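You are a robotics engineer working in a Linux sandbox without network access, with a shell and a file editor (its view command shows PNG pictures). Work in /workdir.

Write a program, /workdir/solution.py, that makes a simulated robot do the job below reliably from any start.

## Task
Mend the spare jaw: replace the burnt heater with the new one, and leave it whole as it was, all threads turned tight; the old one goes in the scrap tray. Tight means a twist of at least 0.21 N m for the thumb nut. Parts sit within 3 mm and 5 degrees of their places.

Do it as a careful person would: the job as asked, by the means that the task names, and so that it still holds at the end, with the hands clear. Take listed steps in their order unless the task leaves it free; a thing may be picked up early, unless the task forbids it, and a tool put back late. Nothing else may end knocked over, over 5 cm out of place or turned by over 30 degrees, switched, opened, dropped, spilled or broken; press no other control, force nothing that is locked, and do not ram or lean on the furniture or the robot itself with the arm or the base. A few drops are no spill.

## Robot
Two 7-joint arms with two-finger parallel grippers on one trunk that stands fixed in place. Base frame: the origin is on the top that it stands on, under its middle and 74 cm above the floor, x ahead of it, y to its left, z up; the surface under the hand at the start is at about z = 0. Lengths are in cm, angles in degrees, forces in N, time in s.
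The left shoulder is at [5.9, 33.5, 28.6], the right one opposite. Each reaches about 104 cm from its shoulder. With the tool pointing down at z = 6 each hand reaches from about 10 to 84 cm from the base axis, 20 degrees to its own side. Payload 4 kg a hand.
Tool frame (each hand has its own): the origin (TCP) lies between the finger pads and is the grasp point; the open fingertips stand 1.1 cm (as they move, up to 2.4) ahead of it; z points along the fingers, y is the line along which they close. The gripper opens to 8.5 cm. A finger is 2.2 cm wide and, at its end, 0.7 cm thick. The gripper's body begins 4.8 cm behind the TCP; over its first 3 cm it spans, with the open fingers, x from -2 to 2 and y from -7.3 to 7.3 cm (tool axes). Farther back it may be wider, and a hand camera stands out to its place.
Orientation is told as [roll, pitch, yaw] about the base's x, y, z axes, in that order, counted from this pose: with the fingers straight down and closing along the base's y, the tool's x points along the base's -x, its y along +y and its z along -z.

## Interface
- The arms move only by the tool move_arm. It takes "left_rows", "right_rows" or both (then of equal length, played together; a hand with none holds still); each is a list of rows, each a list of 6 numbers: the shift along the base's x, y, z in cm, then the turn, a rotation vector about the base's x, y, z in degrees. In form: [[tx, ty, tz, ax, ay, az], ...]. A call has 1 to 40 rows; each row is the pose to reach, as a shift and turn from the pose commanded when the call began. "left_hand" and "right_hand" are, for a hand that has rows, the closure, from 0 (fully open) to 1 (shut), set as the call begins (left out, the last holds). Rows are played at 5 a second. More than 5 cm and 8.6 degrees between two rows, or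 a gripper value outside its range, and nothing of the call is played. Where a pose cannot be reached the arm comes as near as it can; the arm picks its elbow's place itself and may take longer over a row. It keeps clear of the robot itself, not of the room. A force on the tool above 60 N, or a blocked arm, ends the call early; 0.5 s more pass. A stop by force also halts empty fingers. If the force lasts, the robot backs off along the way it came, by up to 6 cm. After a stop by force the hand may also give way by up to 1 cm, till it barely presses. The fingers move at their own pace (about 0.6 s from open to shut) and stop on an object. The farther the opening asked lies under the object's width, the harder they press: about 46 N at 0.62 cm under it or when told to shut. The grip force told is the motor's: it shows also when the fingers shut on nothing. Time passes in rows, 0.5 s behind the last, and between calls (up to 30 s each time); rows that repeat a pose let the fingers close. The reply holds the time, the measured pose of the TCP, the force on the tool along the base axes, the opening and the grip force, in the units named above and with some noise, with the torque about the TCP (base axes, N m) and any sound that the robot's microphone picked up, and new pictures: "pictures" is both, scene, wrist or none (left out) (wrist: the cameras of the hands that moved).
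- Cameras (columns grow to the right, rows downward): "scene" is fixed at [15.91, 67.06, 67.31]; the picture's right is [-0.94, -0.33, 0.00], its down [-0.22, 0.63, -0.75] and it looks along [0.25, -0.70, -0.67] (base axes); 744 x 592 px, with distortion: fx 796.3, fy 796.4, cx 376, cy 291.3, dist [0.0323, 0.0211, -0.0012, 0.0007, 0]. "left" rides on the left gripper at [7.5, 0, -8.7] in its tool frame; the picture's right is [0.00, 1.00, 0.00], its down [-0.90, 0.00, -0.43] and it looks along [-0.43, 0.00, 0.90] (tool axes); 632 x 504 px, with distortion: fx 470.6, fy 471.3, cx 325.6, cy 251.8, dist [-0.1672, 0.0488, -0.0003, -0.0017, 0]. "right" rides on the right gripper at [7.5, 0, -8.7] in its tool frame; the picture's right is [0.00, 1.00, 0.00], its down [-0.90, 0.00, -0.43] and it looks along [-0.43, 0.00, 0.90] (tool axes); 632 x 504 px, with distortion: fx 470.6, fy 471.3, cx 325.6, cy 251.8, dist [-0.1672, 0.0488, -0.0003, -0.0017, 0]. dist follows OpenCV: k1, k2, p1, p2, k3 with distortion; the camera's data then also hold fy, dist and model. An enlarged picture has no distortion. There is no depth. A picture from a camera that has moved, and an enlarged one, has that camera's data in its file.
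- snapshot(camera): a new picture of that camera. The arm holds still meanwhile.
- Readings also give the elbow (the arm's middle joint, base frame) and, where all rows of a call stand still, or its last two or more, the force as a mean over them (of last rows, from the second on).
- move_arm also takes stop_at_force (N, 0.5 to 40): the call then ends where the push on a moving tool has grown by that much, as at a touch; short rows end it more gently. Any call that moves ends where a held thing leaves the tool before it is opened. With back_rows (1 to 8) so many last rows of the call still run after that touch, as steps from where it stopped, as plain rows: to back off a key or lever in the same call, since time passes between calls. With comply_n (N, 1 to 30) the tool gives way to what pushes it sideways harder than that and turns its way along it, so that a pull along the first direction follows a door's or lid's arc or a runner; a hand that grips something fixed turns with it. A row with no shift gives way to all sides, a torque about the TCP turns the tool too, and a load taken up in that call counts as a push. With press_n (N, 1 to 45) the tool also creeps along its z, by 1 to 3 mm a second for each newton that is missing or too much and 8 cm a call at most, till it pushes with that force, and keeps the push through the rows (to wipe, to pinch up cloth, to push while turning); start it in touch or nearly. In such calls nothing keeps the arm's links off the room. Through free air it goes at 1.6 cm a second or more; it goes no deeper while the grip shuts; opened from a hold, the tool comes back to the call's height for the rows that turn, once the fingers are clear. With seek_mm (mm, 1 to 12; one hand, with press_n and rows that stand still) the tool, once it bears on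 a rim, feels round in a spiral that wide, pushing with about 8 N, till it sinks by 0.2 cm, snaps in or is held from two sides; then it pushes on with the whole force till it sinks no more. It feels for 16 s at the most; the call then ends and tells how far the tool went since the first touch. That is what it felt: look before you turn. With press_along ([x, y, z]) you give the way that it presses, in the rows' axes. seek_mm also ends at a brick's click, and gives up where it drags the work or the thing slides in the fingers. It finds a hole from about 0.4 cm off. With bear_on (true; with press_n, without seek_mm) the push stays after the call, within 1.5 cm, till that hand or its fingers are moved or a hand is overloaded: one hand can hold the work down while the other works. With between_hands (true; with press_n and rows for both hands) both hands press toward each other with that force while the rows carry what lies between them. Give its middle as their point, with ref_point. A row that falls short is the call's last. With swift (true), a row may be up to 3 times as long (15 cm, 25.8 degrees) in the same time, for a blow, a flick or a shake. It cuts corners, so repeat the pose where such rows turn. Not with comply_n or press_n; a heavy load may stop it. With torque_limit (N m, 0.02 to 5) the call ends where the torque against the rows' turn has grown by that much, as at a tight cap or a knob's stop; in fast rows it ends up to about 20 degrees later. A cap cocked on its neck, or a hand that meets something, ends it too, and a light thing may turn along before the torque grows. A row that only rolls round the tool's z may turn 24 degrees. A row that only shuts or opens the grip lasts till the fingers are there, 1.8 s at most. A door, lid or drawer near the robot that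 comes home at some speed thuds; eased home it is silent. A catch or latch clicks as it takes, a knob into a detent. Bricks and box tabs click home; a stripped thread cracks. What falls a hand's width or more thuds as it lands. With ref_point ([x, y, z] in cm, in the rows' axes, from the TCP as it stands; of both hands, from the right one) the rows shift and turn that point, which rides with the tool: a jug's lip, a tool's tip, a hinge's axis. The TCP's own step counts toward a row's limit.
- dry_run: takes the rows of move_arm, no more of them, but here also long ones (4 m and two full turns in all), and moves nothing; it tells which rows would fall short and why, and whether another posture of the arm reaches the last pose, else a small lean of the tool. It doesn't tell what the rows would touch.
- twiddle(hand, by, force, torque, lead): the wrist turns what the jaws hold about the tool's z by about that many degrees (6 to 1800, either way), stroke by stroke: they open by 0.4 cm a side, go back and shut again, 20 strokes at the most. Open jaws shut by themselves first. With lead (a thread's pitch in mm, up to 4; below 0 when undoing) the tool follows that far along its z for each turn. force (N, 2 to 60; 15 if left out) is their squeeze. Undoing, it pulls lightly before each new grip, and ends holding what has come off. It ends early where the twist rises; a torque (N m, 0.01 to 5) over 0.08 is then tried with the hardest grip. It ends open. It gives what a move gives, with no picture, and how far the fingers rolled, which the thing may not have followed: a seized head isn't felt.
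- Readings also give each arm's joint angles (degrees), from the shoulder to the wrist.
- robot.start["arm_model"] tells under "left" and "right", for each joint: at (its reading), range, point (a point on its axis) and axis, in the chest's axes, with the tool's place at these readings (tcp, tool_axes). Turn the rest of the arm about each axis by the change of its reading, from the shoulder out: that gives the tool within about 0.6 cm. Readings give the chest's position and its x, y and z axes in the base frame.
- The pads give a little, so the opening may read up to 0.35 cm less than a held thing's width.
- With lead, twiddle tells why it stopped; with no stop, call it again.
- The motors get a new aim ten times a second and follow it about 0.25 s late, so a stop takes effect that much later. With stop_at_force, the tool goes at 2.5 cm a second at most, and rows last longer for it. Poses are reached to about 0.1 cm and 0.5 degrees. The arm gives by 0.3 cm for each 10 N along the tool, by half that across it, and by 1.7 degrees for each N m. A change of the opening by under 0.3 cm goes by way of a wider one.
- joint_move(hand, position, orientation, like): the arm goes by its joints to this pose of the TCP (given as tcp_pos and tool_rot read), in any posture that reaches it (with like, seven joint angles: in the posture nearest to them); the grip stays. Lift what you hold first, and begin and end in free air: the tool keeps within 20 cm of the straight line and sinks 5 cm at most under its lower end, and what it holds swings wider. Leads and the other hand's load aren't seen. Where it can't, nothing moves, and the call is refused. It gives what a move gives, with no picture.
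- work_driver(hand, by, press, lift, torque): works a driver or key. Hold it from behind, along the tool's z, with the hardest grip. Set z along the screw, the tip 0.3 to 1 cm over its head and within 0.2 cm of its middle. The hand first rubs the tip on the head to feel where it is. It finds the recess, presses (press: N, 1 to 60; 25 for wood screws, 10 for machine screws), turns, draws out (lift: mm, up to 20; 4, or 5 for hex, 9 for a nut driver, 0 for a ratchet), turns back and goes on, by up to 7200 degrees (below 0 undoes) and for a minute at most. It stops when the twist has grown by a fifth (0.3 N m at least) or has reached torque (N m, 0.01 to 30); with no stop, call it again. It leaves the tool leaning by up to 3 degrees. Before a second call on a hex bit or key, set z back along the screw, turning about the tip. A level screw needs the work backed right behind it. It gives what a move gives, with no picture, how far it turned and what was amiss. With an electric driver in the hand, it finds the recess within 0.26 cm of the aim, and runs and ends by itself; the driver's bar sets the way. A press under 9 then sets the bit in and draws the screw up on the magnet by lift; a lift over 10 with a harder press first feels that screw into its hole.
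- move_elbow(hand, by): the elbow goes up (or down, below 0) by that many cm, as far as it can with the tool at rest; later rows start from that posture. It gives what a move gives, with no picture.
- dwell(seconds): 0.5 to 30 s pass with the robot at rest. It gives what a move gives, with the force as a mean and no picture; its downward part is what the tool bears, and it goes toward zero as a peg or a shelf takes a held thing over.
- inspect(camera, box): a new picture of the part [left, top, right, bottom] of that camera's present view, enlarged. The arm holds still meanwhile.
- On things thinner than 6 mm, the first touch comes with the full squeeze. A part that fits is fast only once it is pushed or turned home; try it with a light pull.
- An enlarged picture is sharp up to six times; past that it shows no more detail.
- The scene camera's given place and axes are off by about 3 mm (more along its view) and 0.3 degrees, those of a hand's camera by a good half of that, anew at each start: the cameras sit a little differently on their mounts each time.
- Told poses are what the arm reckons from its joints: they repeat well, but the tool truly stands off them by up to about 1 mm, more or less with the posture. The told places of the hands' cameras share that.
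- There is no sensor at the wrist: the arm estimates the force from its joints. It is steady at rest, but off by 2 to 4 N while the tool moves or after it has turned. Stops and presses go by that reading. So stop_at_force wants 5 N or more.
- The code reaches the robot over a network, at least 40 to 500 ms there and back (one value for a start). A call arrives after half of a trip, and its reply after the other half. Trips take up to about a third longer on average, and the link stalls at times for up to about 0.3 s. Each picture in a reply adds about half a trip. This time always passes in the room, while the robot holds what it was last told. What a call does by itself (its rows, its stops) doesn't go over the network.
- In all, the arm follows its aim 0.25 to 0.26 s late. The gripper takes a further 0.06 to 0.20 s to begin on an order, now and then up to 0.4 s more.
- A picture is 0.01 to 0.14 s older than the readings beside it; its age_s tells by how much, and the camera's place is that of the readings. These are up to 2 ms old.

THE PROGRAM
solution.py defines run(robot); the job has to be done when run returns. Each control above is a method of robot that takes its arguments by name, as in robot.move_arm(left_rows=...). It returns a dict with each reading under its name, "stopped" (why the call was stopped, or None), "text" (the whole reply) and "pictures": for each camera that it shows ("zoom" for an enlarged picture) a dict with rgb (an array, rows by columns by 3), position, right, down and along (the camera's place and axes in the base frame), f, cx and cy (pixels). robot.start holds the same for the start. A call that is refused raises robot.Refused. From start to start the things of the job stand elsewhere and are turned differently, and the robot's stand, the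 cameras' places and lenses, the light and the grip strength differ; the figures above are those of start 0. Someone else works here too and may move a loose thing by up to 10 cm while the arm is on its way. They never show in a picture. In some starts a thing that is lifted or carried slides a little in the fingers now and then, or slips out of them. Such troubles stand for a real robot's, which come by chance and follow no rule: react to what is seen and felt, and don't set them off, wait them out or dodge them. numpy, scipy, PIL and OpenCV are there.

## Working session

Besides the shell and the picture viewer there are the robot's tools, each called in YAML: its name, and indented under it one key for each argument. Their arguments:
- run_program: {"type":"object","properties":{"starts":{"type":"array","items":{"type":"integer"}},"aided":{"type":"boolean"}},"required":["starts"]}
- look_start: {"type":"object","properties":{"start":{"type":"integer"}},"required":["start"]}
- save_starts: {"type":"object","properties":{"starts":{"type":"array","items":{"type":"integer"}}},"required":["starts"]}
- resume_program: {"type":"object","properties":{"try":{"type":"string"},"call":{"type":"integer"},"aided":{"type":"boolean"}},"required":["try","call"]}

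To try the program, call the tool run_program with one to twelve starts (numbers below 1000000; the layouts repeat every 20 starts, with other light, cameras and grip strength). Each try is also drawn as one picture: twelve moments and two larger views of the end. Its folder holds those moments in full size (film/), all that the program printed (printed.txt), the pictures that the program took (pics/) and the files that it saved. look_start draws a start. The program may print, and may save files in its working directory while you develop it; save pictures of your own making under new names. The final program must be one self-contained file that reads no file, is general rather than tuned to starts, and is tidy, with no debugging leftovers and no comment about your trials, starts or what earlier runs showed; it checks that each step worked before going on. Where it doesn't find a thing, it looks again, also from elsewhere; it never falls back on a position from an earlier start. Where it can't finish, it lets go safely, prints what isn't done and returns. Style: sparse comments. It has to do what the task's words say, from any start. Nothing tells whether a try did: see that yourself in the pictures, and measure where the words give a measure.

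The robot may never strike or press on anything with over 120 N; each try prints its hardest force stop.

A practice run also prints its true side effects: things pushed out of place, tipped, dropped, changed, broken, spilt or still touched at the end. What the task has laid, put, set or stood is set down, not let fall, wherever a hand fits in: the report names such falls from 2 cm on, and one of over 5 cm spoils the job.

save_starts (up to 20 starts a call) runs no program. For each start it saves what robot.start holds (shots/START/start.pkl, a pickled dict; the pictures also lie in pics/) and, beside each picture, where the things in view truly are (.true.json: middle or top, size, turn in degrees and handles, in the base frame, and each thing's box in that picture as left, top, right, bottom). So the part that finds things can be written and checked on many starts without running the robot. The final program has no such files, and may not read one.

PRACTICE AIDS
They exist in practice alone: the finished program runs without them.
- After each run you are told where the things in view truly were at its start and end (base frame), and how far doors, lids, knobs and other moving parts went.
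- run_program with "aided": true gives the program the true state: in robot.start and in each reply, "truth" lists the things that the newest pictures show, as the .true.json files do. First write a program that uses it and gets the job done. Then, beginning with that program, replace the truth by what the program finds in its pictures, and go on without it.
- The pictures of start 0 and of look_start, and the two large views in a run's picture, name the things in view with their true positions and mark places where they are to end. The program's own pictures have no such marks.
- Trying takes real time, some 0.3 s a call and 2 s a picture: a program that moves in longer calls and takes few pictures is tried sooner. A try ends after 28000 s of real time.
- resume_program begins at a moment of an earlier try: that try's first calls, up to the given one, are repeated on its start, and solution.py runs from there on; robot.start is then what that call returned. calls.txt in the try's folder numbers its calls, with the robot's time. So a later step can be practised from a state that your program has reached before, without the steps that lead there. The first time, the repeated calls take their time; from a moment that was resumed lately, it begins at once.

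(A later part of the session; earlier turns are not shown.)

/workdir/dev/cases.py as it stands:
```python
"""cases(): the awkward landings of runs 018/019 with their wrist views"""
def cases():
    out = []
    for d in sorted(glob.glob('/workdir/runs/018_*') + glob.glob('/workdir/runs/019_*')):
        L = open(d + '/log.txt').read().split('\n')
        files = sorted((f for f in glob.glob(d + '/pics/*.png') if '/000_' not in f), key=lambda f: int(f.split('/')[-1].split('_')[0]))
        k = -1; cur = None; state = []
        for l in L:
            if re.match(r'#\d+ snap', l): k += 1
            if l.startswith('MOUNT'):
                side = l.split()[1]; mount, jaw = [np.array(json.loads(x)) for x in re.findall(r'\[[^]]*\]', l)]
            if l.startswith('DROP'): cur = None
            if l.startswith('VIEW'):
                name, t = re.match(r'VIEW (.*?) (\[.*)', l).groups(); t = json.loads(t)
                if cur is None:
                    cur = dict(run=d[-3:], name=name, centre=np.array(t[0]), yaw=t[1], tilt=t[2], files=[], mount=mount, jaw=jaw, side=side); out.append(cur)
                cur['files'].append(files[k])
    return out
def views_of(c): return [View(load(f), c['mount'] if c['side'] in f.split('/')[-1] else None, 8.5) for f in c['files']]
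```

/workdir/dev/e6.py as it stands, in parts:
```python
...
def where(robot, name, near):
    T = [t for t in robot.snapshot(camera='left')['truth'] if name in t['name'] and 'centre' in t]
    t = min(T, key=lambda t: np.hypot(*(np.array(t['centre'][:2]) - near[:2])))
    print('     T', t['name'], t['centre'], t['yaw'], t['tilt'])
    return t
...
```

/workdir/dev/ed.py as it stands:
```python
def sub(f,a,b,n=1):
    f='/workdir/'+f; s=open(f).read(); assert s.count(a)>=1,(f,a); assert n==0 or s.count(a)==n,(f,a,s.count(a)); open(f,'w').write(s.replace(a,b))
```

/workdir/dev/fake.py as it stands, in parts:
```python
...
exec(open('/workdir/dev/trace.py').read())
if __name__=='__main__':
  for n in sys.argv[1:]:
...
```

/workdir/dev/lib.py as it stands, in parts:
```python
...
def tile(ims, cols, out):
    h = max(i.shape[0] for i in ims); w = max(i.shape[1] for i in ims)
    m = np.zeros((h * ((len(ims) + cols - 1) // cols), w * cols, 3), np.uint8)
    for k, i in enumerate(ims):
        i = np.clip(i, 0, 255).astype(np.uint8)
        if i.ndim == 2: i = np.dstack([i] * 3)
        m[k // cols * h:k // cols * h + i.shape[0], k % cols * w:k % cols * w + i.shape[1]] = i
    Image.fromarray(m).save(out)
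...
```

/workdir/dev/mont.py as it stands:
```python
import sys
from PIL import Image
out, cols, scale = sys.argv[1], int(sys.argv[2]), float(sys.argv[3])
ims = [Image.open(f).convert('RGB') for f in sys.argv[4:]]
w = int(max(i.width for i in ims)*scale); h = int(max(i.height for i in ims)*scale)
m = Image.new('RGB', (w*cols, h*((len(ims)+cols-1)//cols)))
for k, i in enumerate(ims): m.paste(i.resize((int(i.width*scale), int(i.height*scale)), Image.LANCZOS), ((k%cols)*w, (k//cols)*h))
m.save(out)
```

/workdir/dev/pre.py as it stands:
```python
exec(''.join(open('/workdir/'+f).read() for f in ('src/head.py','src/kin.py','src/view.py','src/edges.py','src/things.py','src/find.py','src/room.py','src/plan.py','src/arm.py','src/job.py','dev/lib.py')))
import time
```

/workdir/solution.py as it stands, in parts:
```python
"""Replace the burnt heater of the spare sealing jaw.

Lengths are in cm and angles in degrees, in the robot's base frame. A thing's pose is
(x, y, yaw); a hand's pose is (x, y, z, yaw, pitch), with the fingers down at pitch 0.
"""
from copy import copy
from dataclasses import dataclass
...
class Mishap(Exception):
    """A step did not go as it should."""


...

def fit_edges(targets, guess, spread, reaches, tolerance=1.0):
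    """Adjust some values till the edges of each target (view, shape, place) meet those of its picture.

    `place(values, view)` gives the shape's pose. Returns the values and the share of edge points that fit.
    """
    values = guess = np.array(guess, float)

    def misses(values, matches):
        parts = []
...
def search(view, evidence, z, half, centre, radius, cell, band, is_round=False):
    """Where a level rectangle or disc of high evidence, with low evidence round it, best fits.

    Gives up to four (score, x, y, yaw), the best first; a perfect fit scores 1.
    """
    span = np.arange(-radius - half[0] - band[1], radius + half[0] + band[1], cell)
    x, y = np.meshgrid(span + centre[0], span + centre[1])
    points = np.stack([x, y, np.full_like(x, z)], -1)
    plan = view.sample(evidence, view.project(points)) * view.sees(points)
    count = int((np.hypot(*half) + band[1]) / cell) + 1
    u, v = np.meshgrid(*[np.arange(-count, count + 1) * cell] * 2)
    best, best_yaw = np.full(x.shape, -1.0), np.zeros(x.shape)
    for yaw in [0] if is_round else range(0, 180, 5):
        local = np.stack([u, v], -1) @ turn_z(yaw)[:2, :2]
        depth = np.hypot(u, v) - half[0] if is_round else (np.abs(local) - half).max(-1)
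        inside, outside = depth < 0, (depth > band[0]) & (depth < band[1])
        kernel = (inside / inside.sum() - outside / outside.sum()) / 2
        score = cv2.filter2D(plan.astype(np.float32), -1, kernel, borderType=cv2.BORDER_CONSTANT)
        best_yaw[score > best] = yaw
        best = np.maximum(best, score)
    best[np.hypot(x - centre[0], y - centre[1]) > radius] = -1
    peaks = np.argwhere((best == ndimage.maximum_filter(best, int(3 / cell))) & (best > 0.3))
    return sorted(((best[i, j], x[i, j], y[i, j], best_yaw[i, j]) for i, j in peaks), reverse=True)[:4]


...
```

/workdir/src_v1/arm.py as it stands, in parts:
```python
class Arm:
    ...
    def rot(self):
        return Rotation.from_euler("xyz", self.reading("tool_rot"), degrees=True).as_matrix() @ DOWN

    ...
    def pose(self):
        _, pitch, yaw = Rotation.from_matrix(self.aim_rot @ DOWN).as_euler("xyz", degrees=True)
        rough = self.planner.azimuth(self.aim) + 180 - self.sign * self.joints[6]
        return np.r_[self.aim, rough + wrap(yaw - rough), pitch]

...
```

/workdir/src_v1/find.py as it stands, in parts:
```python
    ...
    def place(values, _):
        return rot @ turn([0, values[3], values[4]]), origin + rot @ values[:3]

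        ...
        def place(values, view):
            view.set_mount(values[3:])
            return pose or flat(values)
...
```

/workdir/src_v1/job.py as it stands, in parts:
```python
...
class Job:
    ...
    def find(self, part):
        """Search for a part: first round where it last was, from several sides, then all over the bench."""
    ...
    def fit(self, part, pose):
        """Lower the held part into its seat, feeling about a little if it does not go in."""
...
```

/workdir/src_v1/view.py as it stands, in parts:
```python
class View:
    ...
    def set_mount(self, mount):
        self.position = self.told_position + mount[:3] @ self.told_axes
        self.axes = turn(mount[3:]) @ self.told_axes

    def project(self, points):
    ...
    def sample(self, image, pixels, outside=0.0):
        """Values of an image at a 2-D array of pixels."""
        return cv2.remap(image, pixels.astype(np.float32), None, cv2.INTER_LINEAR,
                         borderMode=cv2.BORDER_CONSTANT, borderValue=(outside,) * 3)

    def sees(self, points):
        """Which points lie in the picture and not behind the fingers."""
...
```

```bash
cd /workdir; cp fallback_020.py solution.py; grep -B2 'PITCH' runs/021_start502/log.txt | cut -c1-260; ls runs/021_start502/pics/*scene.png; python dev/mont.py /tmp/m1.png 3 0.8 $(ls runs/021_start502/pics/*scene.png | tail -6)
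```

```text
#37 t82 mo l 33 {'_force': 7} [36.03, 24.04, 2.56] [0.0, -35.9, -120.3] F [1.1, -1.5, 2.4] Mz -0.06 w 3.0 j [4, 48, 20, 117, -49, 58, -5] !! stopped in row 25 (left hand): the force on the tool changed by as much as was asked; the commanded pose now lies on th
#38 t84 mo l 11 {'_force': 7} [36.04, 24.03, 2.56] [0.0, -35.8, -120.3] F [0.5, 0.9, -0.8] Mz -0.01 w 2.95 j [4, 48, 20, 117, -49, 58, -5] !! stopped in row 4 (left hand): the force on the tool changed by as much as was asked; the commanded pose now lies on th
PITCH -36 stopped at 2.56 fingers would at 2.5477537143028472 [36.0, 24.0, 7.0, 240.0, -36.0]
--
#44 t95 mo l 33 {'_force': 7} [20.04, 23.95, 2.41] [0.1, -48.0, 179.9] F [0.2, -1.9, 1.3] Mz -0.26 w 3.0 j [20, 53, 8, 119, -18, 58, 5] !! stopped in row 26 (left hand): the force on the tool changed by as much as was asked; the commanded pose now lies on the 
#45 t97 mo l 10 {'_force': 7} [20.04, 23.94, 2.41] [0.1, -48.0, 179.9] F [0.9, 0.3, -0.1] Mz 0.01 w 3.0 j [20, 53, 8, 119, -18, 58, 5] !! stopped in row 3 (left hand): the force on the tool changed by as much as was asked; the commanded pose now lies on the ro
PITCH -48 stopped at 2.41 fingers would at 2.3899162329684507 [20.0, 24.0, 7.0, 180.0, -48.0]
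--
#51 t106 mo l 33 {'_force': 7} [19.97, 23.98, 3.24] [0.2, -59.4, -179.9] F [-1.5, 2.7, 0.8] Mz 0.26 w 2.95 j [18, 60, 8, 111, -17, 71, 5] !! stopped in row 22 (left hand): the force on the tool changed by as much as was asked; the commanded pose now lies on th
#52 t108 mo l 14 {'_force': 7} [20.02, 24.0, 3.19] [-0.3, -59.3, -179.8] F [1.8, 0.2, 2.7] Mz 0.07 w 2.95 j [18, 60, 8, 111, -17, 71, 5] !! stopped in row 3 (left hand): the force on the tool changed by as much as was asked; the commanded pose now lies on the 
PITCH -60 stopped at 3.19 fingers would at 2.127627944162883 [20.0, 24.0, 7.0, 180.0, -60.0]
--
#58 t122 mo l 33 {'_force': 7} [35.96, 29.97, 2.14] [-0.2, 60.1, -90.3] F [0.6, 2.5, 3.0] Mz 0.02 w 3.0 j [69, 68, 36, 110, 12, 53, -141] !! stopped in row 27 (left hand): the force on the tool changed by as much as was asked; the commanded pose now lies on th
#59 t124 mo l 9 {'_force': 7} [35.95, 29.96, 2.14] [-0.2, 60.1, -90.3] F [0.4, -0.8, 0.1] Mz 0.05 w 3.0 j [69, 68, 36, 110, 12, 53, -141] !! stopped in row 3 (left hand): the force on the tool changed by as much as was asked; the commanded pose now lies on the
PITCH 60 stopped at 2.14 fingers would at 2.127627944162883 [36.0, 30.0, 7.0, 270.0, 60.0]
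--
#65 t134 mo l 33 {'_force': 7} [20.0, 23.94, 2.43] [0.1, 71.6, -90.1] F [1.4, -1.2, 1.9] Mz 0.23 w 2.95 j [91, 74, 29, 109, -2, 70, -150] !! stopped in row 26 (left hand): the force on the tool changed by as much as was asked; the commanded pose now lies on th
#66 t136 mo l 10 {'_force': 7} [20.0, 23.94, 2.4] [0.5, 71.5, -89.7] F [-0.3, 1.1, 1.8] Mz -0.11 w 2.95 j [91, 74, 29, 109, -2, 70, -150] !! stopped in row 3 (left hand): the force on the tool changed by as much as was asked; the commanded pose now lies on the
PITCH 72 stopped at 2.4 fingers would at 1.7723521047057953 [20.0, 24.0, 7.0, 270.0, 72.0]
--
#72 t145 mo l 33 {'_force': 7} [20.0, 23.99, 4.36] [1.4, 83.7, -88.4] F [0.1, -0.7, 1.8] Mz -0.04 w 2.95 j [92, 80, 30, 103, 0, 81, -151] !! stopped in row 16 (left hand): the force on the tool changed by as much as was asked; the commanded pose now lies on th
#73 t146 mo l 20 {'_force': 7} [19.96, 23.96, 4.36] [-1.1, 83.6, -90.4] F [0.8, -0.6, 0.4] Mz 0.11 w 2.95 j [91, 80, 30, 102, 0, 82, -151] !! stopped in row 3 (left hand): the force on the tool changed by as much as was asked; the commanded pose now lies on th
PITCH 84 stopped at 4.36 fingers would at 1.3396159735840865 [20.0, 24.0, 7.0, 270.0, 84.0]
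runs/021_start502/pics/000_scene.png
runs/021_start502/pics/006_scene.png
runs/021_start502/pics/048_scene.png
runs/021_start502/pics/057_scene.png
runs/021_start502/pics/065_scene.png
runs/021_start502/pics/074_scene.png
runs/021_start502/pics/082_scene.png
runs/021_start502/pics/090_scene.png
```

View /tmp/m1.png

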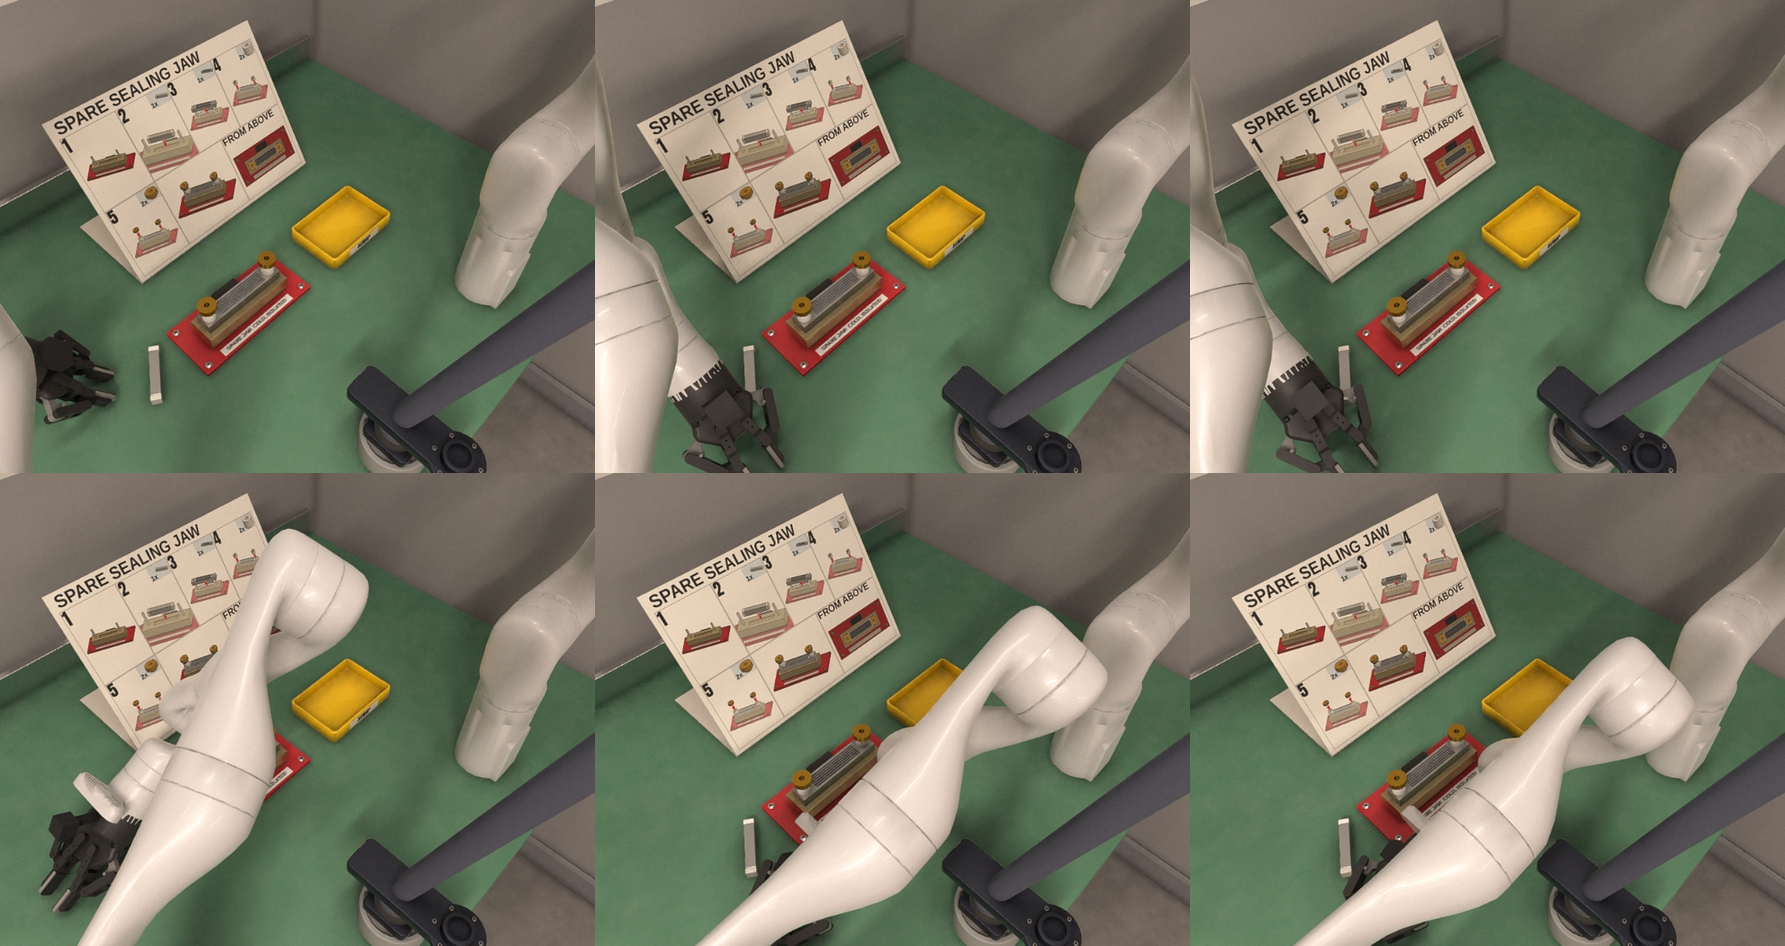

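```bash
cd /workdir && cat > src/head.py <<'EOF'
"""Replace the burnt heater of the spare sealing jaw.

Lengths are in cm and angles in degrees, in the robot's base frame. What stands flat on the bench
has a place (x, y, yaw). A part or a hand has a pose (x, y, z, yaw, pitch); at pitch 0 a part is
the right way up and a hand points down.
"""
from copy import copy
from dataclasses import dataclass, replace
from itertools import chain, islice, product

import cv2
import numpy as np
from scipy import ndimage
from scipy.optimize import least_squares
from scipy.spatial.distance import cdist
from scipy.spatial.transform import Rotation

UP = np.array([0.0, 0.0, 1.0])
DOWN = np.diag([-1.0, 1.0, -1.0])


class Mishap(Exception):
    """A step did not go as it should."""


def sin(angle):
    return np.sin(np.radians(angle))


def cos(angle):
    return np.cos(np.radians(angle))


def unit(vectors):
    return vectors / (np.linalg.norm(vectors, axis=-1, keepdims=True) + 1e-12)


def turn(vector):
    return Rotation.from_rotvec(vector, degrees=True).as_matrix()


def turn_between(a, b):
    return Rotation.from_matrix(b @ np.swapaxes(a, -1, -2)).as_rotvec(degrees=True)


def axes(yaw, pitch=0.0):
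    yaw, pitch = np.broadcast_arrays(yaw, pitch)
    x = np.stack([cos(yaw) * cos(pitch), sin(yaw) * cos(pitch), -sin(pitch)], -1)
    y = np.stack([-sin(yaw), cos(yaw), np.zeros(yaw.shape)], -1)
    return np.stack([x, y, np.cross(x, y)], -1)


def tool_axes(yaw, pitch):
    return axes(yaw, pitch) @ DOWN


def wrap(angle, period=360.0):
    return (angle + period / 2) % period - period / 2


def ramp(values, low, high):
    return np.clip((values - low) / (high - low), 0, 1)


def at_height(poses, z):
    poses = np.array(poses, float)
    poses[..., 2] = z
    return poses


def turned(poses, yaw, pitch=0.0):
    return poses + np.multiply.outer(yaw, [0, 0, 0, 1, 0]) + np.multiply.outer(pitch, [0, 0, 0, 0, 1])


def pose_at(places, z, pitch=0.0):
    places = np.asarray(places, float)
    return turned(np.concatenate([at_height(places, z), 0 * places[..., :2]], -1), places[..., 2], pitch)


def frame(place, z=0.0):
    return axes(place[2]), at_height(place, z)


EOF
cat > src/edges.py <<'EOF'
@dataclass
class Edges:
    """Points on a thing's edges in its own frame, with the way that the edges run.

    Level outlines run anticlockwise. `sign` tells whether the picture gets redder (1) or less
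    red (-1) outwards; 0 is any change.
    """
    points: np.ndarray
    tangents: np.ndarray
    sign: np.ndarray

    def __add__(self, other):
        return Edges(*(np.concatenate([a, b]) for a, b in zip(vars(self).values(), vars(other).values())))

    def only(self, keep):
        return Edges(self.points[keep], self.tangents[keep], self.sign[keep])

    def facing(self, eye):
        """How far the eye stands outside each point of a level outline."""
        return ((eye - self.points) * np.cross(self.tangents, UP)).sum(1)

    def in_view(self, view, rot, origin):
        """The points in the base frame, their pixels, and the direction across the edge in the picture."""
        points = self.points @ rot.T + origin
        pixels = view.project(points)
        along = view.project(points + 0.01 * self.tangents @ rot.T) - pixels
        return points, pixels, unit(along[:, ::-1] * [-1, 1])


def lines(starts, ends, step=0.2, sign=0):
    points, tangents = [], []
    for start, end in zip(np.array(starts, float), np.array(ends, float)):
        length = np.linalg.norm(end - start)
        trim = min(0.2, length / 8)
        run = np.linspace(trim, length - trim, int(max(8, (length - 2 * trim) / step)))[:, None]
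        points.append(start + run * unit(end - start))
        tangents.append(0 * run + unit(end - start))
    return Edges(np.vstack(points), np.vstack(tangents), np.full(sum(map(len, points)), sign))


def corners(half_x, half_y, z, centre=(0, 0)):
    return np.array([[1, 1, 0], [-1, 1, 0], [-1, -1, 0], [1, -1, 0]]) * [half_x, half_y, 0] + [*centre, z]


def loop(points, step=0.2, sign=0):
    return lines(points, np.roll(points, -1, 0), step, sign)


def circle(radius, z, centre=(0, 0), count=48):
    spokes = axes(np.linspace(0, 360, count, endpoint=False))
    return Edges(spokes[..., 0] * radius + [*centre, z], spokes[..., 1], np.zeros(count, int))


def hidden(points, eye, boxes):
    """Which points have one of the boxes (low corner, high corner) between them and the eye."""
    ray = eye - points
    ray = np.where(np.abs(ray) < 1e-9, 1e-9, ray)
    result = np.zeros(len(points), bool)
    for box in boxes:
        a, b = (np.array(box)[:, None] - points) / ray
        enter, leave = np.minimum(a, b).max(1), np.maximum(a, b).min(1)
        result |= (enter < leave) & (leave > 0) & (enter < 1)
    return result


def match_edges(view, edges, rot, origin, reach):
    """For each edge point in sight, the nearby pixel on a picture edge that runs the same way."""
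    points, pixels, normals = edges.in_view(view, rot, origin)
    steps = np.arange(-reach - 1, reach + 1.1, 0.5)
    profile = view.sample(view.smooth, pixels[:, None] + normals[:, None] * steps[:, None])
    slope = profile[:, 2:] - profile[:, :-2]
    signed = edges.sign[:, None] * (slope[..., 0] - slope[..., 1])
    strength = np.where(edges.sign[:, None] == 0, np.linalg.norm(slope, axis=2), signed)
    steps = steps[1:-1]
    peaks = (strength[:, 1:-1] >= strength[:, 2:]) & (strength[:, 1:-1] > strength[:, :-2])
    rating = peaks * np.sqrt(np.maximum(strength[:, 1:-1], 0)) * np.exp(-0.5 * (steps[1:-1] / reach) ** 2)
    best, rows = rating.argmax(1) + 1, np.arange(len(points))
    before, peak, after = (strength[rows, best + k] for k in (-1, 0, 1))
    offset = steps[best] + 0.25 * (before - after) / np.minimum(before - 2 * peak + after, -1e-6)
    seen = view.sees(points)
    weight = np.where(rating.max(1) > 0, np.clip((peak - 2) / 6, 0, 1), 0)
    return edges.points[seen], (pixels + normals * offset[:, None])[seen], normals[seen], weight[seen]


def fit_edges(views, shapes, locate, guess, spread, reaches, tolerance=1.0):
    pass
EOF
python - <<'EOF'
old=open('/workdir/src_v1/edges.py').read()
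new=open('/workdir/src/edges.py').read()
new=new[:new.index('def fit_edges')]+old[old.index('def fit_edges'):]
open('/workdir/src/edges.py','w').write(new)
EOF
cat > src/things.py <<'EOF'
STUD = 6.2
STUD_TOP = 8.3
PLATE_HALF = (11.5, 5.24)
TRAY_HALF = (8.0, 5.5)
TRAY_FLOOR = 0.5


@dataclass(eq=False)
class Kind:
    """A sort of loose part. Its frame has the origin in its middle and x along its length.

    `seat` is the height of its middle on the jaw, `bite` how far over its underside the fingers end,
    and `marks` are the holes, seams and ribs on its faces. It has a `top` if it matters which way up it is.
    """
    name: str
    half: tuple
    seat: float
    bite: float
    opening: float
    marks: Edges
    top: bool = False
    hub: tuple = ()
    dark: bool = False

    @property
    def round(self):
        return self.half[0] == self.half[1]

    def rest(self, pitch=0.0):
        """How high its middle is over its lowest point."""
        return self.half[0] * np.abs(sin(pitch)) + self.half[2] * np.abs(cos(pitch))

    def rim(self, half_x, half_y, z):
        return circle(half_x, z) if self.round else loop(corners(half_x, half_y, z), 0.3)

    def face(self, eye):
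        """The edges that show best from above."""
        rim = self.rim(*self.half)
        if not (self.round or self.top):
            rim.points[(np.abs(rim.tangents[:, 0]) < 0.5) & (rim.facing(eye) > 0.5), 2] *= -1
        return rim + self.marks.only(self.marks.points[:, 2] == self.half[2])

    def outline(self, eye):
        """All the edges that can be seen from the eye."""
        half_x, half_y, top = self.half
        radius, neck = self.hub or (0, -top)
        blocks = [(half_x, half_y, neck, top)] + [(radius, radius, -top, neck)] * bool(self.hub)
        edges = self.marks
        for half_x, half_y, low, high in blocks:
            sides = unit(np.cross(eye, UP)) * [[half_x], [-half_x]] if self.round else corners(half_x, half_y, 0)
            edges += self.rim(half_x, half_y, low) + self.rim(half_x, half_y, high)
            edges += lines(at_height(sides, low), at_height(sides, high))
        x, y, z = (edges.points + np.multiply.outer([0.1, 0.3, 0.6, 1.0, 1.5], unit(eye - edges.points))).T
        behind = np.zeros(len(x), bool)
        for half_x, half_y, low, high in blocks:
            beside = np.hypot(x, y) - half_x if self.round else np.maximum(np.abs(x) - half_x, np.abs(y) - half_y)
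            behind |= (np.max([beside, low - z, z - high], 0) < -0.02).any(1)
        return edges.only(~behind)


def bore(radius, half_height, x=0.0):
    return circle(radius, half_height, (x, 0), 28) + circle(radius, -half_height, (x, 0), 28)


RIBS = lines(*[[(x, y, 1.1) for y in np.linspace(-0.8, 0.8, 5)] for x in (-4.5, 4.5)], step=0.6)
POCKET = loop(corners(4.65, 0.9, -0.9), 0.3)
SEAMS = loop(corners(0.8, 0.76, 3.7)[:, ::-1]) + loop(corners(0.8, 0.76, -3.7)[:, ::-1])

NUT = Kind("thumb nut", (1.47, 1.47, 0.8), 8.2, 0.2, 4.2, bore(0.43, 0.8), top=True, hub=(0.9, -0.2))
SLEEVE = Kind("spacer sleeve", (1.05, 1.05, 0.8), 6.6, 0.45, 3.6, bore(0.47, 0.8))
BAR = Kind("crimp bar", (7.5, 1.5, 0.9), 4.9, 0.25, 4.4, bore(0.47, 0.9, STUD) + bore(0.47, 0.9, -STUD) + RIBS + POCKET,
           top=True)
HEATER = Kind("new heater", (4.5, 0.76, 0.8), 4.3, 0.55, 3.0, SEAMS)
BURNT = replace(HEATER, name="burnt heater", bite=0.6, dark=True)

JAW_BLOCKS = [((-8.25, -2.45, 0), (8.25, 2.45, 3.9)), ((-2.7, 2.5, 0), (2.7, 4.7, 3.0)),
              ((-7.7, -1.7, 4), (7.7, 1.7, 6.1)),
              ((-STUD - 1.6, -1.6, 5), (-STUD + 1.6, 1.6, 9.1)), ((STUD - 1.6, -1.6, 5), (STUD + 1.6, 1.6, 9.1))]


def jaw_edges(eye):
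    """The fixed edges of the jaw: its red plate, the label on it and the brass body."""
    plate = loop(corners(*PLATE_HALF, 0.74, (0, 0.24)), sign=-1)
    plate.points[plate.facing(eye) > 0, 2] = 0
    body = loop(corners(8.29, 2.51, 4.0), sign=1)
    edges = plate + loop(corners(7.53, 0.715, 0.79, (0, -3.92)), sign=1) + body.only(body.facing(eye) < 0)
    return edges.only(~hidden(edges.points, eye, JAW_BLOCKS))


def fingertip_edges(_):
    """The front and inner edges of the open fingertips, in the tool's frame."""
    ends = np.array([[(0.86, 4.355, 1.1), (-0.9, 4.28, 1.1)], [(0.86, 4.955, 1.1), (0.7, 4.28, 1.1)]])
    return lines(*ends, step=0.018) .only(np.r_[:24, 24:90:3]) + lines(*ends * [1, -1, 1], step=0.018).only(np.r_[:24, 24:90:3])


EOF
```

```text
(no output)
```

```bash
cd /workdir && python - <<'EOF'
exec(open('/workdir/dev/ed.py').read())
s=open('src/things.py').read()
i=s.index('    ends = np.array([[(0.86')
s=s[:i]+'''    ends = np.array([[(0.86, 4.355, 1.1), (-0.9, 4.28, 1.1)], [(0.86, 4.955, 1.1), (0.7, 4.28, 1.1)]])
    return lines(*ends, least=24) + lines(*ends * [1, -1, 1], least=24)


'''
open('src/things.py','w').write(s)
sub('src/edges.py','step=0.2, sign=0):\n    points, tangents','step=0.2, sign=0, least=8):\n    points, tangents')
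sub('src/edges.py','int(max(8, (length','int(max(least, (length')
EOF
cat dev/ed.py
cat > src/find.py <<'EOF'
def search(view, evidence, z, half, centre, radius, cell, band, is_round=False):
    """Where a level rectangle or disc of high evidence, with low evidence round it, best fits.

    Gives up to four (score, x, y, yaw), the best first; a perfect fit scores 1.
    """
    span = np.arange(-radius - half[0] - band[1], radius + half[0] + band[1], cell)
    x, y = np.meshgrid(span + centre[0], span + centre[1])
    points = np.stack([x, y, np.full_like(x, z)], -1)
    plan = view.sample(evidence, view.project(points)) * view.sees(points)
    count = int((np.hypot(*half) + band[1]) / cell) + 1
    u, v = np.meshgrid(*[np.arange(-count, count + 1) * cell] * 2)
    best, best_yaw = np.full(x.shape, -1.0), np.zeros(x.shape)
    for yaw in [0] if is_round else range(0, 180, 5):
        local = np.stack([u, v], -1) @ axes(yaw)[:2, :2]
        depth = np.hypot(u, v) - half[0] if is_round else (np.abs(local) - half).max(-1)
        inside, outside = depth < 0, (depth > band[0]) & (depth < band[1])
        kernel = (inside / inside.sum() - outside / outside.sum()) / 2
        score = cv2.filter2D(plan.astype(np.float32), -1, kernel, borderType=cv2.BORDER_CONSTANT)
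        best_yaw[score > best] = yaw
        best = np.maximum(best, score)
    best[np.hypot(x - centre[0], y - centre[1]) > radius] = -1
    peaks = np.argwhere((best == ndimage.maximum_filter(best, int(3 / cell))) & (best > 0.3))
    return sorted(((best[i, j], x[i, j], y[i, j], best_yaw[i, j]) for i, j in peaks), reverse=True)[:4]


def snap(view, shape, guess, z, span, swing):
    """The place near a guess at which the shape lies on the most edges."""
    shifts = np.stack(np.meshgrid(*[np.linspace(-span, span, 21)] * 2, [0]), -1).reshape(-1, 1, 3)
    best = (-1.0, guess)
    for yaw in guess[2] + np.arange(-swing, swing + 0.1):
        rot, origin = frame([*guess[:2], yaw], z)
        points, _, across = shape((view.position - origin) @ rot).in_view(view, rot, origin)
        pixels = view.project(points + shifts)
        slope = view.sample(view.smooth, pixels + across) - view.sample(view.smooth, pixels - across)
        strength = np.linalg.norm(slope, axis=2)
        score = (strength / (strength + 20) * view.sees(points + shifts)).mean(1)
        best = max(best, (score.max(), np.r_[guess[:2] + shifts[score.argmax(), 0, :2], yaw]), key=lambda b: b[0])
    return best[1]


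def find_jaw(views, centre=(40, 0), radius=55):
    fits = [(None, 0.6)]
    for view in views:
        for score, *guess in search(view, view.red - view.table, 0.8, PLATE_HALF, centre, radius, 0.4, (0.4, 2.0))[:1]:
            for flip in (0, 180) if score > 0.45 else ():
                start = snap(view, jaw_edges, guess + UP * flip, 0.0, 1.0, 4)
                target = (view, jaw_edges, lambda values, _: frame(values))
                fits.append(fit_edges([target], start, np.array([1, 1, 3]), (8, 4, 2)))
    return max(fits, key=lambda fit: fit[1])[0]


def find_tray(views, centre=(40, 0), radius=55):
    found = [(0.6,)]
    for view in views:
        found += search(view, view.yellow - view.table, 2.0, TRAY_HALF, centre, radius, 0.4, (1.0, 2.5))
    return np.array(max(found)[1:]) if len(max(found)) > 1 else None


def calibrate(views, jaw):
    """Fit the jaw's place and the camera's mount to views of the jaw taken with open fingers."""

    def placed(pose):
        def place(values, view):
            view.set_mount(values[3:])
            return pose or frame(values[:3])
        return place

    targets = [(view, jaw_edges, placed(None)) for view in views]
    spread = np.array([1, 1, 3] + [0.2] * 6)
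    values, _ = fit_edges(targets, np.r_[jaw, np.zeros(6)], spread, (8, 4, 2))
    for view in views:
        unmasked = copy(view)
        unmasked.opening = None
        targets.append((unmasked, fingertip_edges, placed(view.tool)))
    values, quality = fit_edges(targets, values, spread, (8, 4, 2, 2))
    return values[:3], values[3:], quality


def part_candidates(view, kind, centre, radius):
    """Patches on the bench that have about the size of the part."""
    evidence = (1 - 2 * view.table) * (1 if kind.dark else view.lit)
    cell = 0.1 if kind.round and radius < 20 else 0.2
    return search(view, evidence, 2 * kind.rest(), kind.half[:2], centre, radius, cell, (0.3, 1.1), kind.round)


def fit_part(view, kind, guess, z, span=0.6):
    """The place of an upright part near a guess, and how well it fits."""
    start = snap(view, kind.face, np.array(guess, float), z, span, 0 if kind.round else 4)
    spread = np.array([0.3, 0.3, 0.01 if kind.round else 3])
    place, quality = fit_edges([(view, kind.face, lambda values, _: frame(values, z))], start, spread, (3, 2, 2), 1.5)
    rot, origin = frame(place, z)
    in_sight = view.sees(kind.face(UP * 100).points @ rot.T + origin).mean()
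    return place, quality * min(1.0, in_sight / 0.9)


def fit_held(view, kind, rot, origin):
    """How an upright part lies off its expected pose: (along, across, up, pitch, yaw) in its frame, and the fit."""
    start = snap(view, kind.face, at_height(origin, np.degrees(np.arctan2(rot[1, 0], rot[0, 0]))), origin[2], 0.5, 0)

    def place(values, _):
        return rot @ turn([0, values[3], values[4]]), origin + rot @ values[:3]

    guess = np.r_[(at_height(start, origin[2]) - origin) @ rot, 0, 0]
    spread = np.array([0.3, 0.1, 0.1, 1.0, 0.01 if kind.round else 0.5])
    return fit_edges([(view, kind.face, place)], guess, spread, (6, 3, 2), 1.5)


def edge_maps(view):
    """For eight directions, how clear an edge lies across that direction near each pixel."""
    down, right = np.gradient(view.smooth, axis=(0, 1))
    slopes = np.array([np.linalg.norm(right * cos(a) + down * sin(a), axis=2) for a in np.arange(8) * 22.5])
    steepest = slopes.max(0)
    maps = (slopes > 0.93 * steepest) * ramp(steepest, 1.5, 8).astype(np.float32)
    return np.array([cv2.GaussianBlur(cv2.dilate(layer, np.ones((3, 3))), (0, 0), 1.8) for layer in maps])


def rough_poses(views, kind, centre, radius, gap, cell=0.3):
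    """Poses in which the part would cover no bare bench and lie on edges in all views, the best first."""
    span = np.arange(-radius, radius, cell)
    grid = np.stack(np.meshgrid(span + centre[0], span + centre[1], np.arange(0.2, 10, cell), indexing="ij"), -1)
    points = grid.reshape(len(span), -1, 3)
    seen = [view.sees(points) for view in views]
    bare = sum(view.sample(np.maximum(view.table, view.red), view.project(points)) * s for view, s in zip(views, seen))
    gaps = gap(grid)
    solid = ((bare < sum(seen) - 1.2) & (bare < 1.3)).reshape(gaps.shape) & (gaps > 0.05)
    cells = np.argwhere(solid)
    support = np.minimum(gaps, grid[..., 2])[solid]
    solid = np.pad(solid, [(30, 30), (30, 30), (0, 0)], constant_values=True)
    solid = np.pad(solid, [(0, 0), (0, 0), (30, 30)], constant_values=((0, 0), (0, 0), (0, 1)))
    if kind.round:
        turns = [(0, 0), (0, 180), *product(range(0, 360, 20), (25, 55, 90, 125, 155))]
    else:
        turns = product(range(0, 180, 6), (*range(-56, 57, 8), 90))
    maps, found = [edge_maps(view) for view in views], []
    for yaw, pitch in turns:
        rot = axes(yaw, pitch)
        spots = cells[support < kind.rest(pitch) + 0.9]
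        for probe in (np.vstack([np.eye(3), -np.eye(3)]) * (np.array(kind.half) - 0.35)) @ rot.T:
            spots = spots[solid[tuple((spots + 30 + np.rint(probe / cell).astype(int)).T)]]
        if not len(spots):
            continue
        origins, score = grid[tuple(spots.T)], 0
        middle = origins.mean(0)
        for view, layers in zip(views, maps):
            edges = kind.outline((view.position - middle) @ rot)
            points, _, across = edges.only(slice(None, None, len(edges.sign) // 40)).in_view(view, rot, middle)
            way = np.rint(np.degrees(np.arctan2(across[:, 1], across[:, 0])) / 22.5).astype(int) % 8
            pixels = np.clip(view.project(points + (origins - middle)[:, None]) + 0.5, 0, view.size - 1).astype(int)
            score = score + layers[way, pixels[..., 1], pixels[..., 0]].mean(1)
        found += [(score[i], np.r_[origins[i], yaw, pitch]) for i in np.argsort(-score)[:30]]
    return [pose for _, pose in sorted(found, key=lambda entry: -entry[0])]


def fit_pose(views, kind, guess):
    """A part's pose near a guess, from several views, and how well it fits."""

    def place(values, _):
        return axes(*values[3:5]) @ turn([values[5], 0, 0]), values[:3]

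    spread = np.array([0.4, 0.4, 0.4, 10, 10, 0.01 if kind.round else 10])
    targets = [(view, kind.outline, place) for view in views]
    values, quality = fit_edges(targets, np.r_[guess, 0], spread, (6, 4, 2), 1.2)
    return values[:5], quality


def locate(views, kind, centre, radius, gap):
    """Search for a part that may lie in any way. `gap` tells how far points are from known things."""
    poses, fits = np.array(rough_poses(views, kind, centre, radius, gap)).reshape(-1, 5), []
    while len(poses) and len(fits) < 24:
        for flip in (0, 180) if kind is BAR else (0,):
            fits.append(fit_pose(views, kind, turned(poses[0], 0, flip)))
        alike = np.abs(axes(*poses[:, 3:].T)[..., 2 * kind.round] @ axes(*poses[0, 3:])[:, 2 * kind.round]) > cos(14)
        poses = poses[~alike | (np.linalg.norm(poses[:, :3] - poses[0, :3], axis=1) > 0.9)]
    return sorted(fits, key=lambda fit: -fit[1])


EOF
cat > src/room.py <<'EOF'
@dataclass
class Box:
    """An upright box that stands on the bench."""
    place: np.ndarray
    half: tuple
    top: float

    def __post_init__(self):
        self.rot, self.origin = frame(self.place)

    def distance(self, points):
        beyond = np.abs((points - self.origin) @ self.rot) - [*self.half, self.top]
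        return np.linalg.norm(np.maximum(beyond, 0), axis=-1)


def boxes_at(place, blocks):
    return [Box(place + axes(place[2]) @ [x, y, 0], half, top) for x, y, *half, top in blocks]


def jaw_boxes(place):
    """The plate, the brass body, the terminal block and the studs."""
    studs = [(x, 0, 0.3, 0.3, STUD_TOP) for x in (-STUD, STUD)]
    return boxes_at(place, [(0, 0.24, *PLATE_HALF, 0.8), (0, 0, 8.3, 2.5, 4.0), (0, 3.6, 2.7, 1.1, 3.0), *studs])


def tray_boxes(place):
    x, y = np.array(TRAY_HALF) - 0.2
    walls = [(side * x, 0, 0.2, y, 3.0) for side in (-1, 1)] + [(0, side * y, x, 0.2, 3.0) for side in (-1, 1)]
    return boxes_at(place, [(0, 0, x, y, TRAY_FLOOR), *walls])


def part_box(kind, pose):
    return Box(pose[[0, 1, 3]], (kind.rest(pose[4] + 90), kind.half[1]), pose[2] + kind.rest(pose[4]))


EOF
sed -n '/^class Room/,$p' src_v1/room.py >> src/room.py
cat > dev/t_locate.py <<'EOF'
exec(''.join(open('/workdir/'+f).read() for f in ('src/head.py','src/kin.py','src/view.py','src/edges.py','src/things.py','src/find.py','src/room.py','dev/lib.py','dev/cases.py')))
import time
KINDS={k.name:k for k in (NUT,SLEEVE,BAR,HEATER,BURNT)}
def known(c):
    J=c['jaw']; B=jaw_boxes(J)[:3]+tray_boxes(J+axes(J[2])@[25,0,0])+[Box(np.array([-1.8, 0, 0]), (9.5, 2.9), 11.5)]
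    order=['new heater','thumb nut','spacer sleeve','crimp bar','burnt heater'].index(c['name'])
    if order<3: B.append(part_box(BAR,pose_at(J,4.9)))
    if order<4: B.append(part_box(BURNT,pose_at(J,4.3)))
    for k,o in ((SLEEVE,2),(NUT,1)):
        for s in (-1,1):
            if order<o or order==o and s==1 and c['index']==0: B.append(part_box(k,pose_at(J+axes(J[2])@[s*STUD,0,0],k.seat)))
    for name,t in c['others']: B.append(Box(np.r_[t[0][:2],t[1]],KINDS[name].half[:2],t[0][2]+1.5))
    return B
def draw(v,k,pose,s):
    rot=axes(*pose[3:]); P=v.project(k.outline((v.position-pose[:3])@rot).points@rot.T+pose[:3]); u=v.project(pose[:3])
    im=cv2.getRectSubPix(v.rgb,(2*s,2*s),tuple(map(float,u))); im=np.clip(cv2.resize(im,(300,300),interpolation=cv2.INTER_CUBIC),0,255).astype(np.uint8).copy()
    for p in (P-u)*150/s+149.5: cv2.circle(im,tuple(int(round(x)) for x in p),0,(255,0,255),-1)
    return im
if __name__=='__main__':
    C=cases(); ims=[]; rng=np.random.default_rng(0)
    for i in map(int,sys.argv[1:]) if sys.argv[1:] else range(len(C)):
        c=C[i]; V=views_of(c); k=KINDS[c['name']]; B=known(c); gap=lambda p: np.min([b.distance(p) for b in B],0)
        t=time.process_time(); F=locate(V,k,c['centre'][:2]+np.random.default_rng(i).uniform(-4,4,2),13,gap); t=time.process_time()-t
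        good=[f for f in F if np.linalg.norm(f[0][:3]-c['centre'])<.7]; bad=[f for f in F if np.linalg.norm(f[0][:3]-c['centre'])>=.7]
        print(i,c['name'][:6],c['centre'],c['yaw'],c['tilt'],'| good',*([good[0][0]-np.r_[c['centre'],0,0],'%.2f'%good[0][1]] if good else ['NONE']),'| bad',*([bad[0][0].round(1),'%.2f'%bad[0][1]] if bad else []),'%.0fs'%t,flush=True)
        if F: ims+=[draw(v,k,F[0][0],40 if k.round else 130) for v in V]+[np.zeros((300,300,3))]*(3-len(V))
    tile(ims[:24],6,'/tmp/m1.png')
EOF
python - <<'EOF'
exec(open('/workdir/dev/ed.py').read())
sub('/workdir/dev/cases.py',"k = -1; cur = None; state = []","k = -1; cur = None; state = {}; who = None; homes = []")
sub('/workdir/dev/cases.py',"            if l.startswith('DROP'): cur = None\n","""            m = re.match(r'>> pick (.*)<on the jaw (\\[.*\\])>', l) or re.match(r'>> pick (new heater)()', l)
            if m: who = (m[1], m[2]); homes += [who] * (who not in homes)
            if l.startswith('DROP'):
                cur = None; t = eval(l.split(' to ')[1])
                if t: state[who] = t[0]
""")
sub('/workdir/dev/cases.py',"side=side)","side=side, others=[(w[0], t) for w, t in state.items() if w != who], index=sum(h[0] == name for h in homes) - 1)")
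EOF
OMP_NUM_THREADS=1 python dev/t_locate.py 1 3 4 13 18 7 16 0
```

```text
def sub(f,a,b,n=1):
    f='/workdir/'+f; s=open(f).read(); assert s.count(a)>=1,(f,a); assert n==0 or s.count(a)==n,(f,a,s.count(a)); open(f,'w').write(s.replace(a,b))Traceback (most recent call last):
  File "<stdin>", line 2, in <module>
  File "<string>", line 2, in sub
FileNotFoundError: [Errno 2] No such file or directory: '/workdir//workdir/dev/cases.py'
Traceback (most recent call last):
  File "/workdir/dev/t_locate.py", line 22, in <module>
    c=C[i]; V=views_of(c); k=KINDS[c['name']]; B=known(c); gap=lambda p: np.min([b.distance(p) for b in B],0)
                                                 ~~~~~^^^
  File "/workdir/dev/t_locate.py", line 11, in known
    if order<o or order==o and s==1 and c['index']==0: B.append(part_box(k,pose_at(J+axes(J[2])@[s*STUD,0,0],k.seat)))
                                        ~^^^^^^^^^
KeyError: 'index'
```

View /tmp/m1.png

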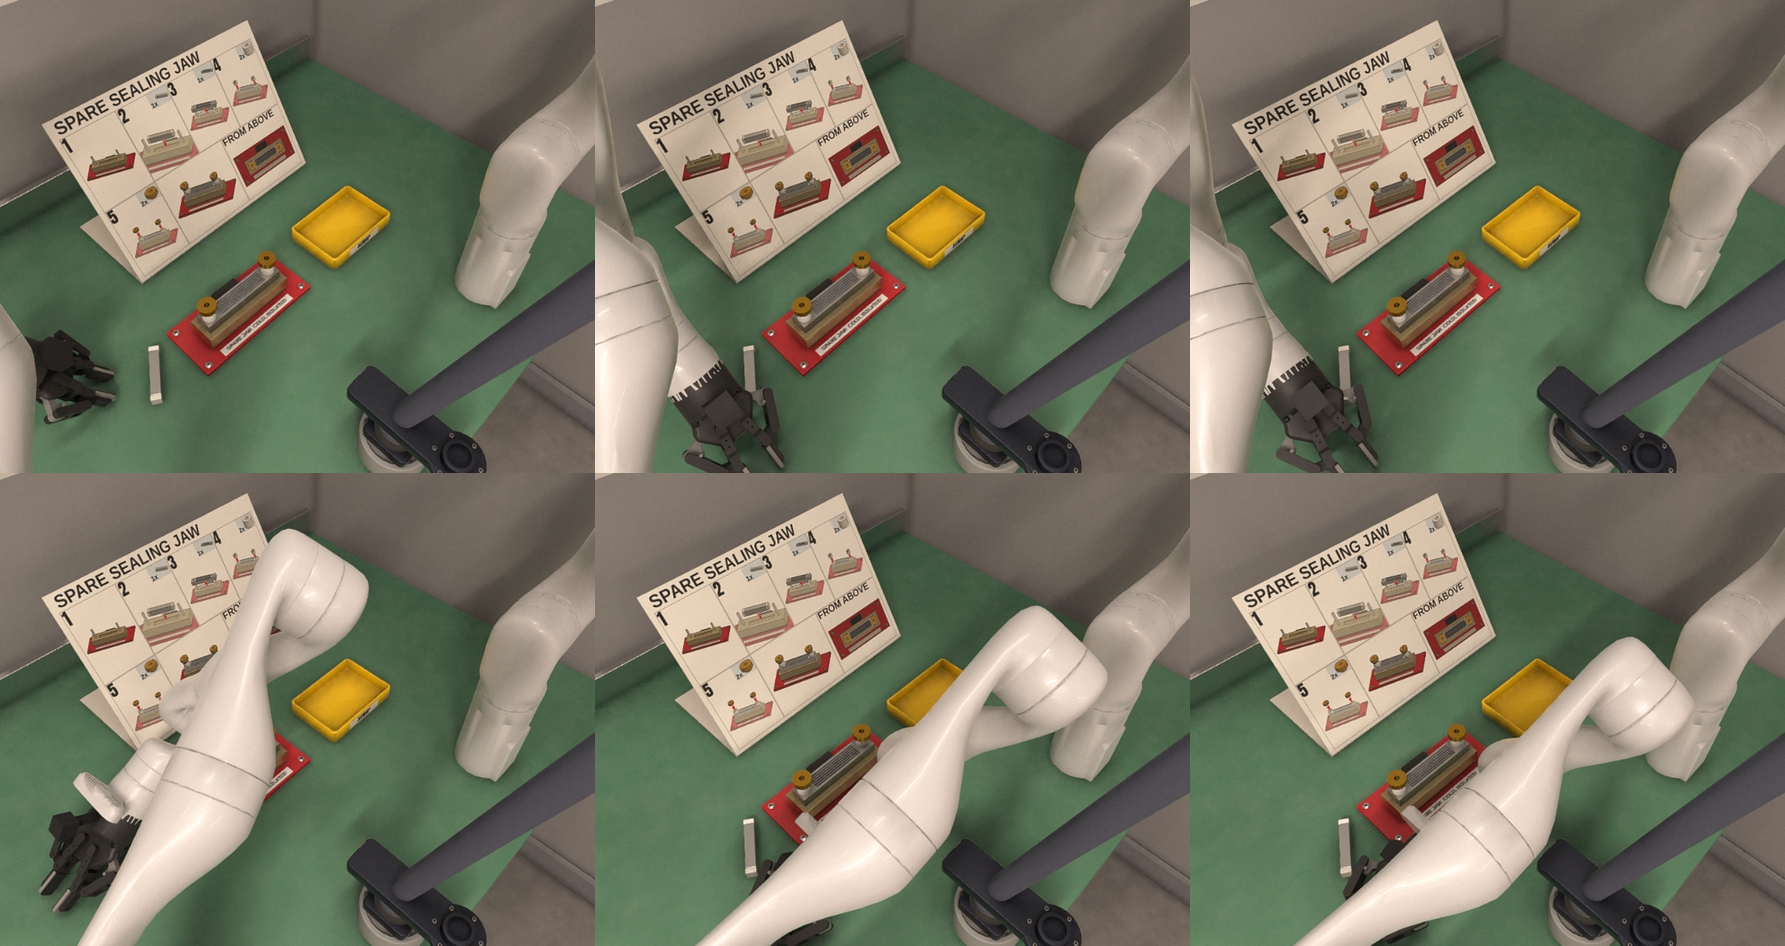

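```bash
cd /workdir && python - <<'EOF'
exec(open('/workdir/dev/ed.py').read())
sub('dev/cases.py',"k = -1; cur = None; state = []","k = -1; cur = None; state = {}; who = None; homes = []")
sub('dev/cases.py',"            if l.startswith('DROP'): cur = None\n","""            m = re.match(r'>> pick (.*)<on the jaw (\\[.*\\])>', l) or re.match(r'>> pick (new heater)()', l)
            if m: who = (m[1], m[2]); homes += [who] * (who not in homes)
            if l.startswith('DROP'):
                cur = None; t = eval(l.split(' to ')[1])
                if t: state[who] = t[0]
""")
sub('dev/cases.py',"side=side)","side=side, others=[(w[0], t) for w, t in state.items() if w != who], index=sum(h[0] == name for h in homes) - 1)")
EOF
OMP_NUM_THREADS=1 python dev/t_locate.py 1 3 4 13 18 7 16 0
```

```text
1 thumb  [22.1  2.1  1.5] 94.0 90 | good [ -0.01  -0.02  -0.13 184.37  89.68] 0.84 | bad [30.8 -2.2  7.2 -0.3 57.8] 0.62 14s
3 spacer [30.8  7.4  1.2] -81.0 28 | good [  0.06  -0.    -0.04 270.9  153.99] 0.87 | bad [31.2 -1.4  6.3 -1.9 91.2] 0.61 16s
4 crimp  [21.5 14.8  1. ] -156.0 180 | good [  0.05   0.04   0.09  23.62 180.21] 0.83 | bad [ 20.7  14.5   1.1  23.6 180.1] 0.58 12s
13 crimp  [38.1 -2.   1.5] -127.0 90 | good NONE | bad [46.6  2.2  4.3 77.7 33.5] 0.40 45s
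18 crimp  [34.4 12.4  1.5] -56.0 20 | good [  0.12   0.01  -0.49 123.61   0.31] 0.77 | bad [ 33.9  13.4   1.2 124.3   4.2] 0.49 18s
7 burnt  [25.7 -8.8  2.8] -104.0 17 | good [-0.32  0.13 -0.01 75.47 15.95] 0.79 | bad [25.6 -7.9  2.6 75.5 15.9] 0.67 72s
16 thumb  [31.1 -9.1  7.3] 23.0 54 | good [ 0.   -0.05  0.02 93.56 53.85] 0.86 | bad [ 31.5  -4.    7.9 180.   87.1] 0.69 18s
0 new he [45.7 -9.6  0.8] -117.0 90 | good [ 0.14 -0.08 -0.14 63.02  0.15] 0.82 | bad [ 57.1  -7.7   2.5 170.7 -40.6] 0.57 79s
```

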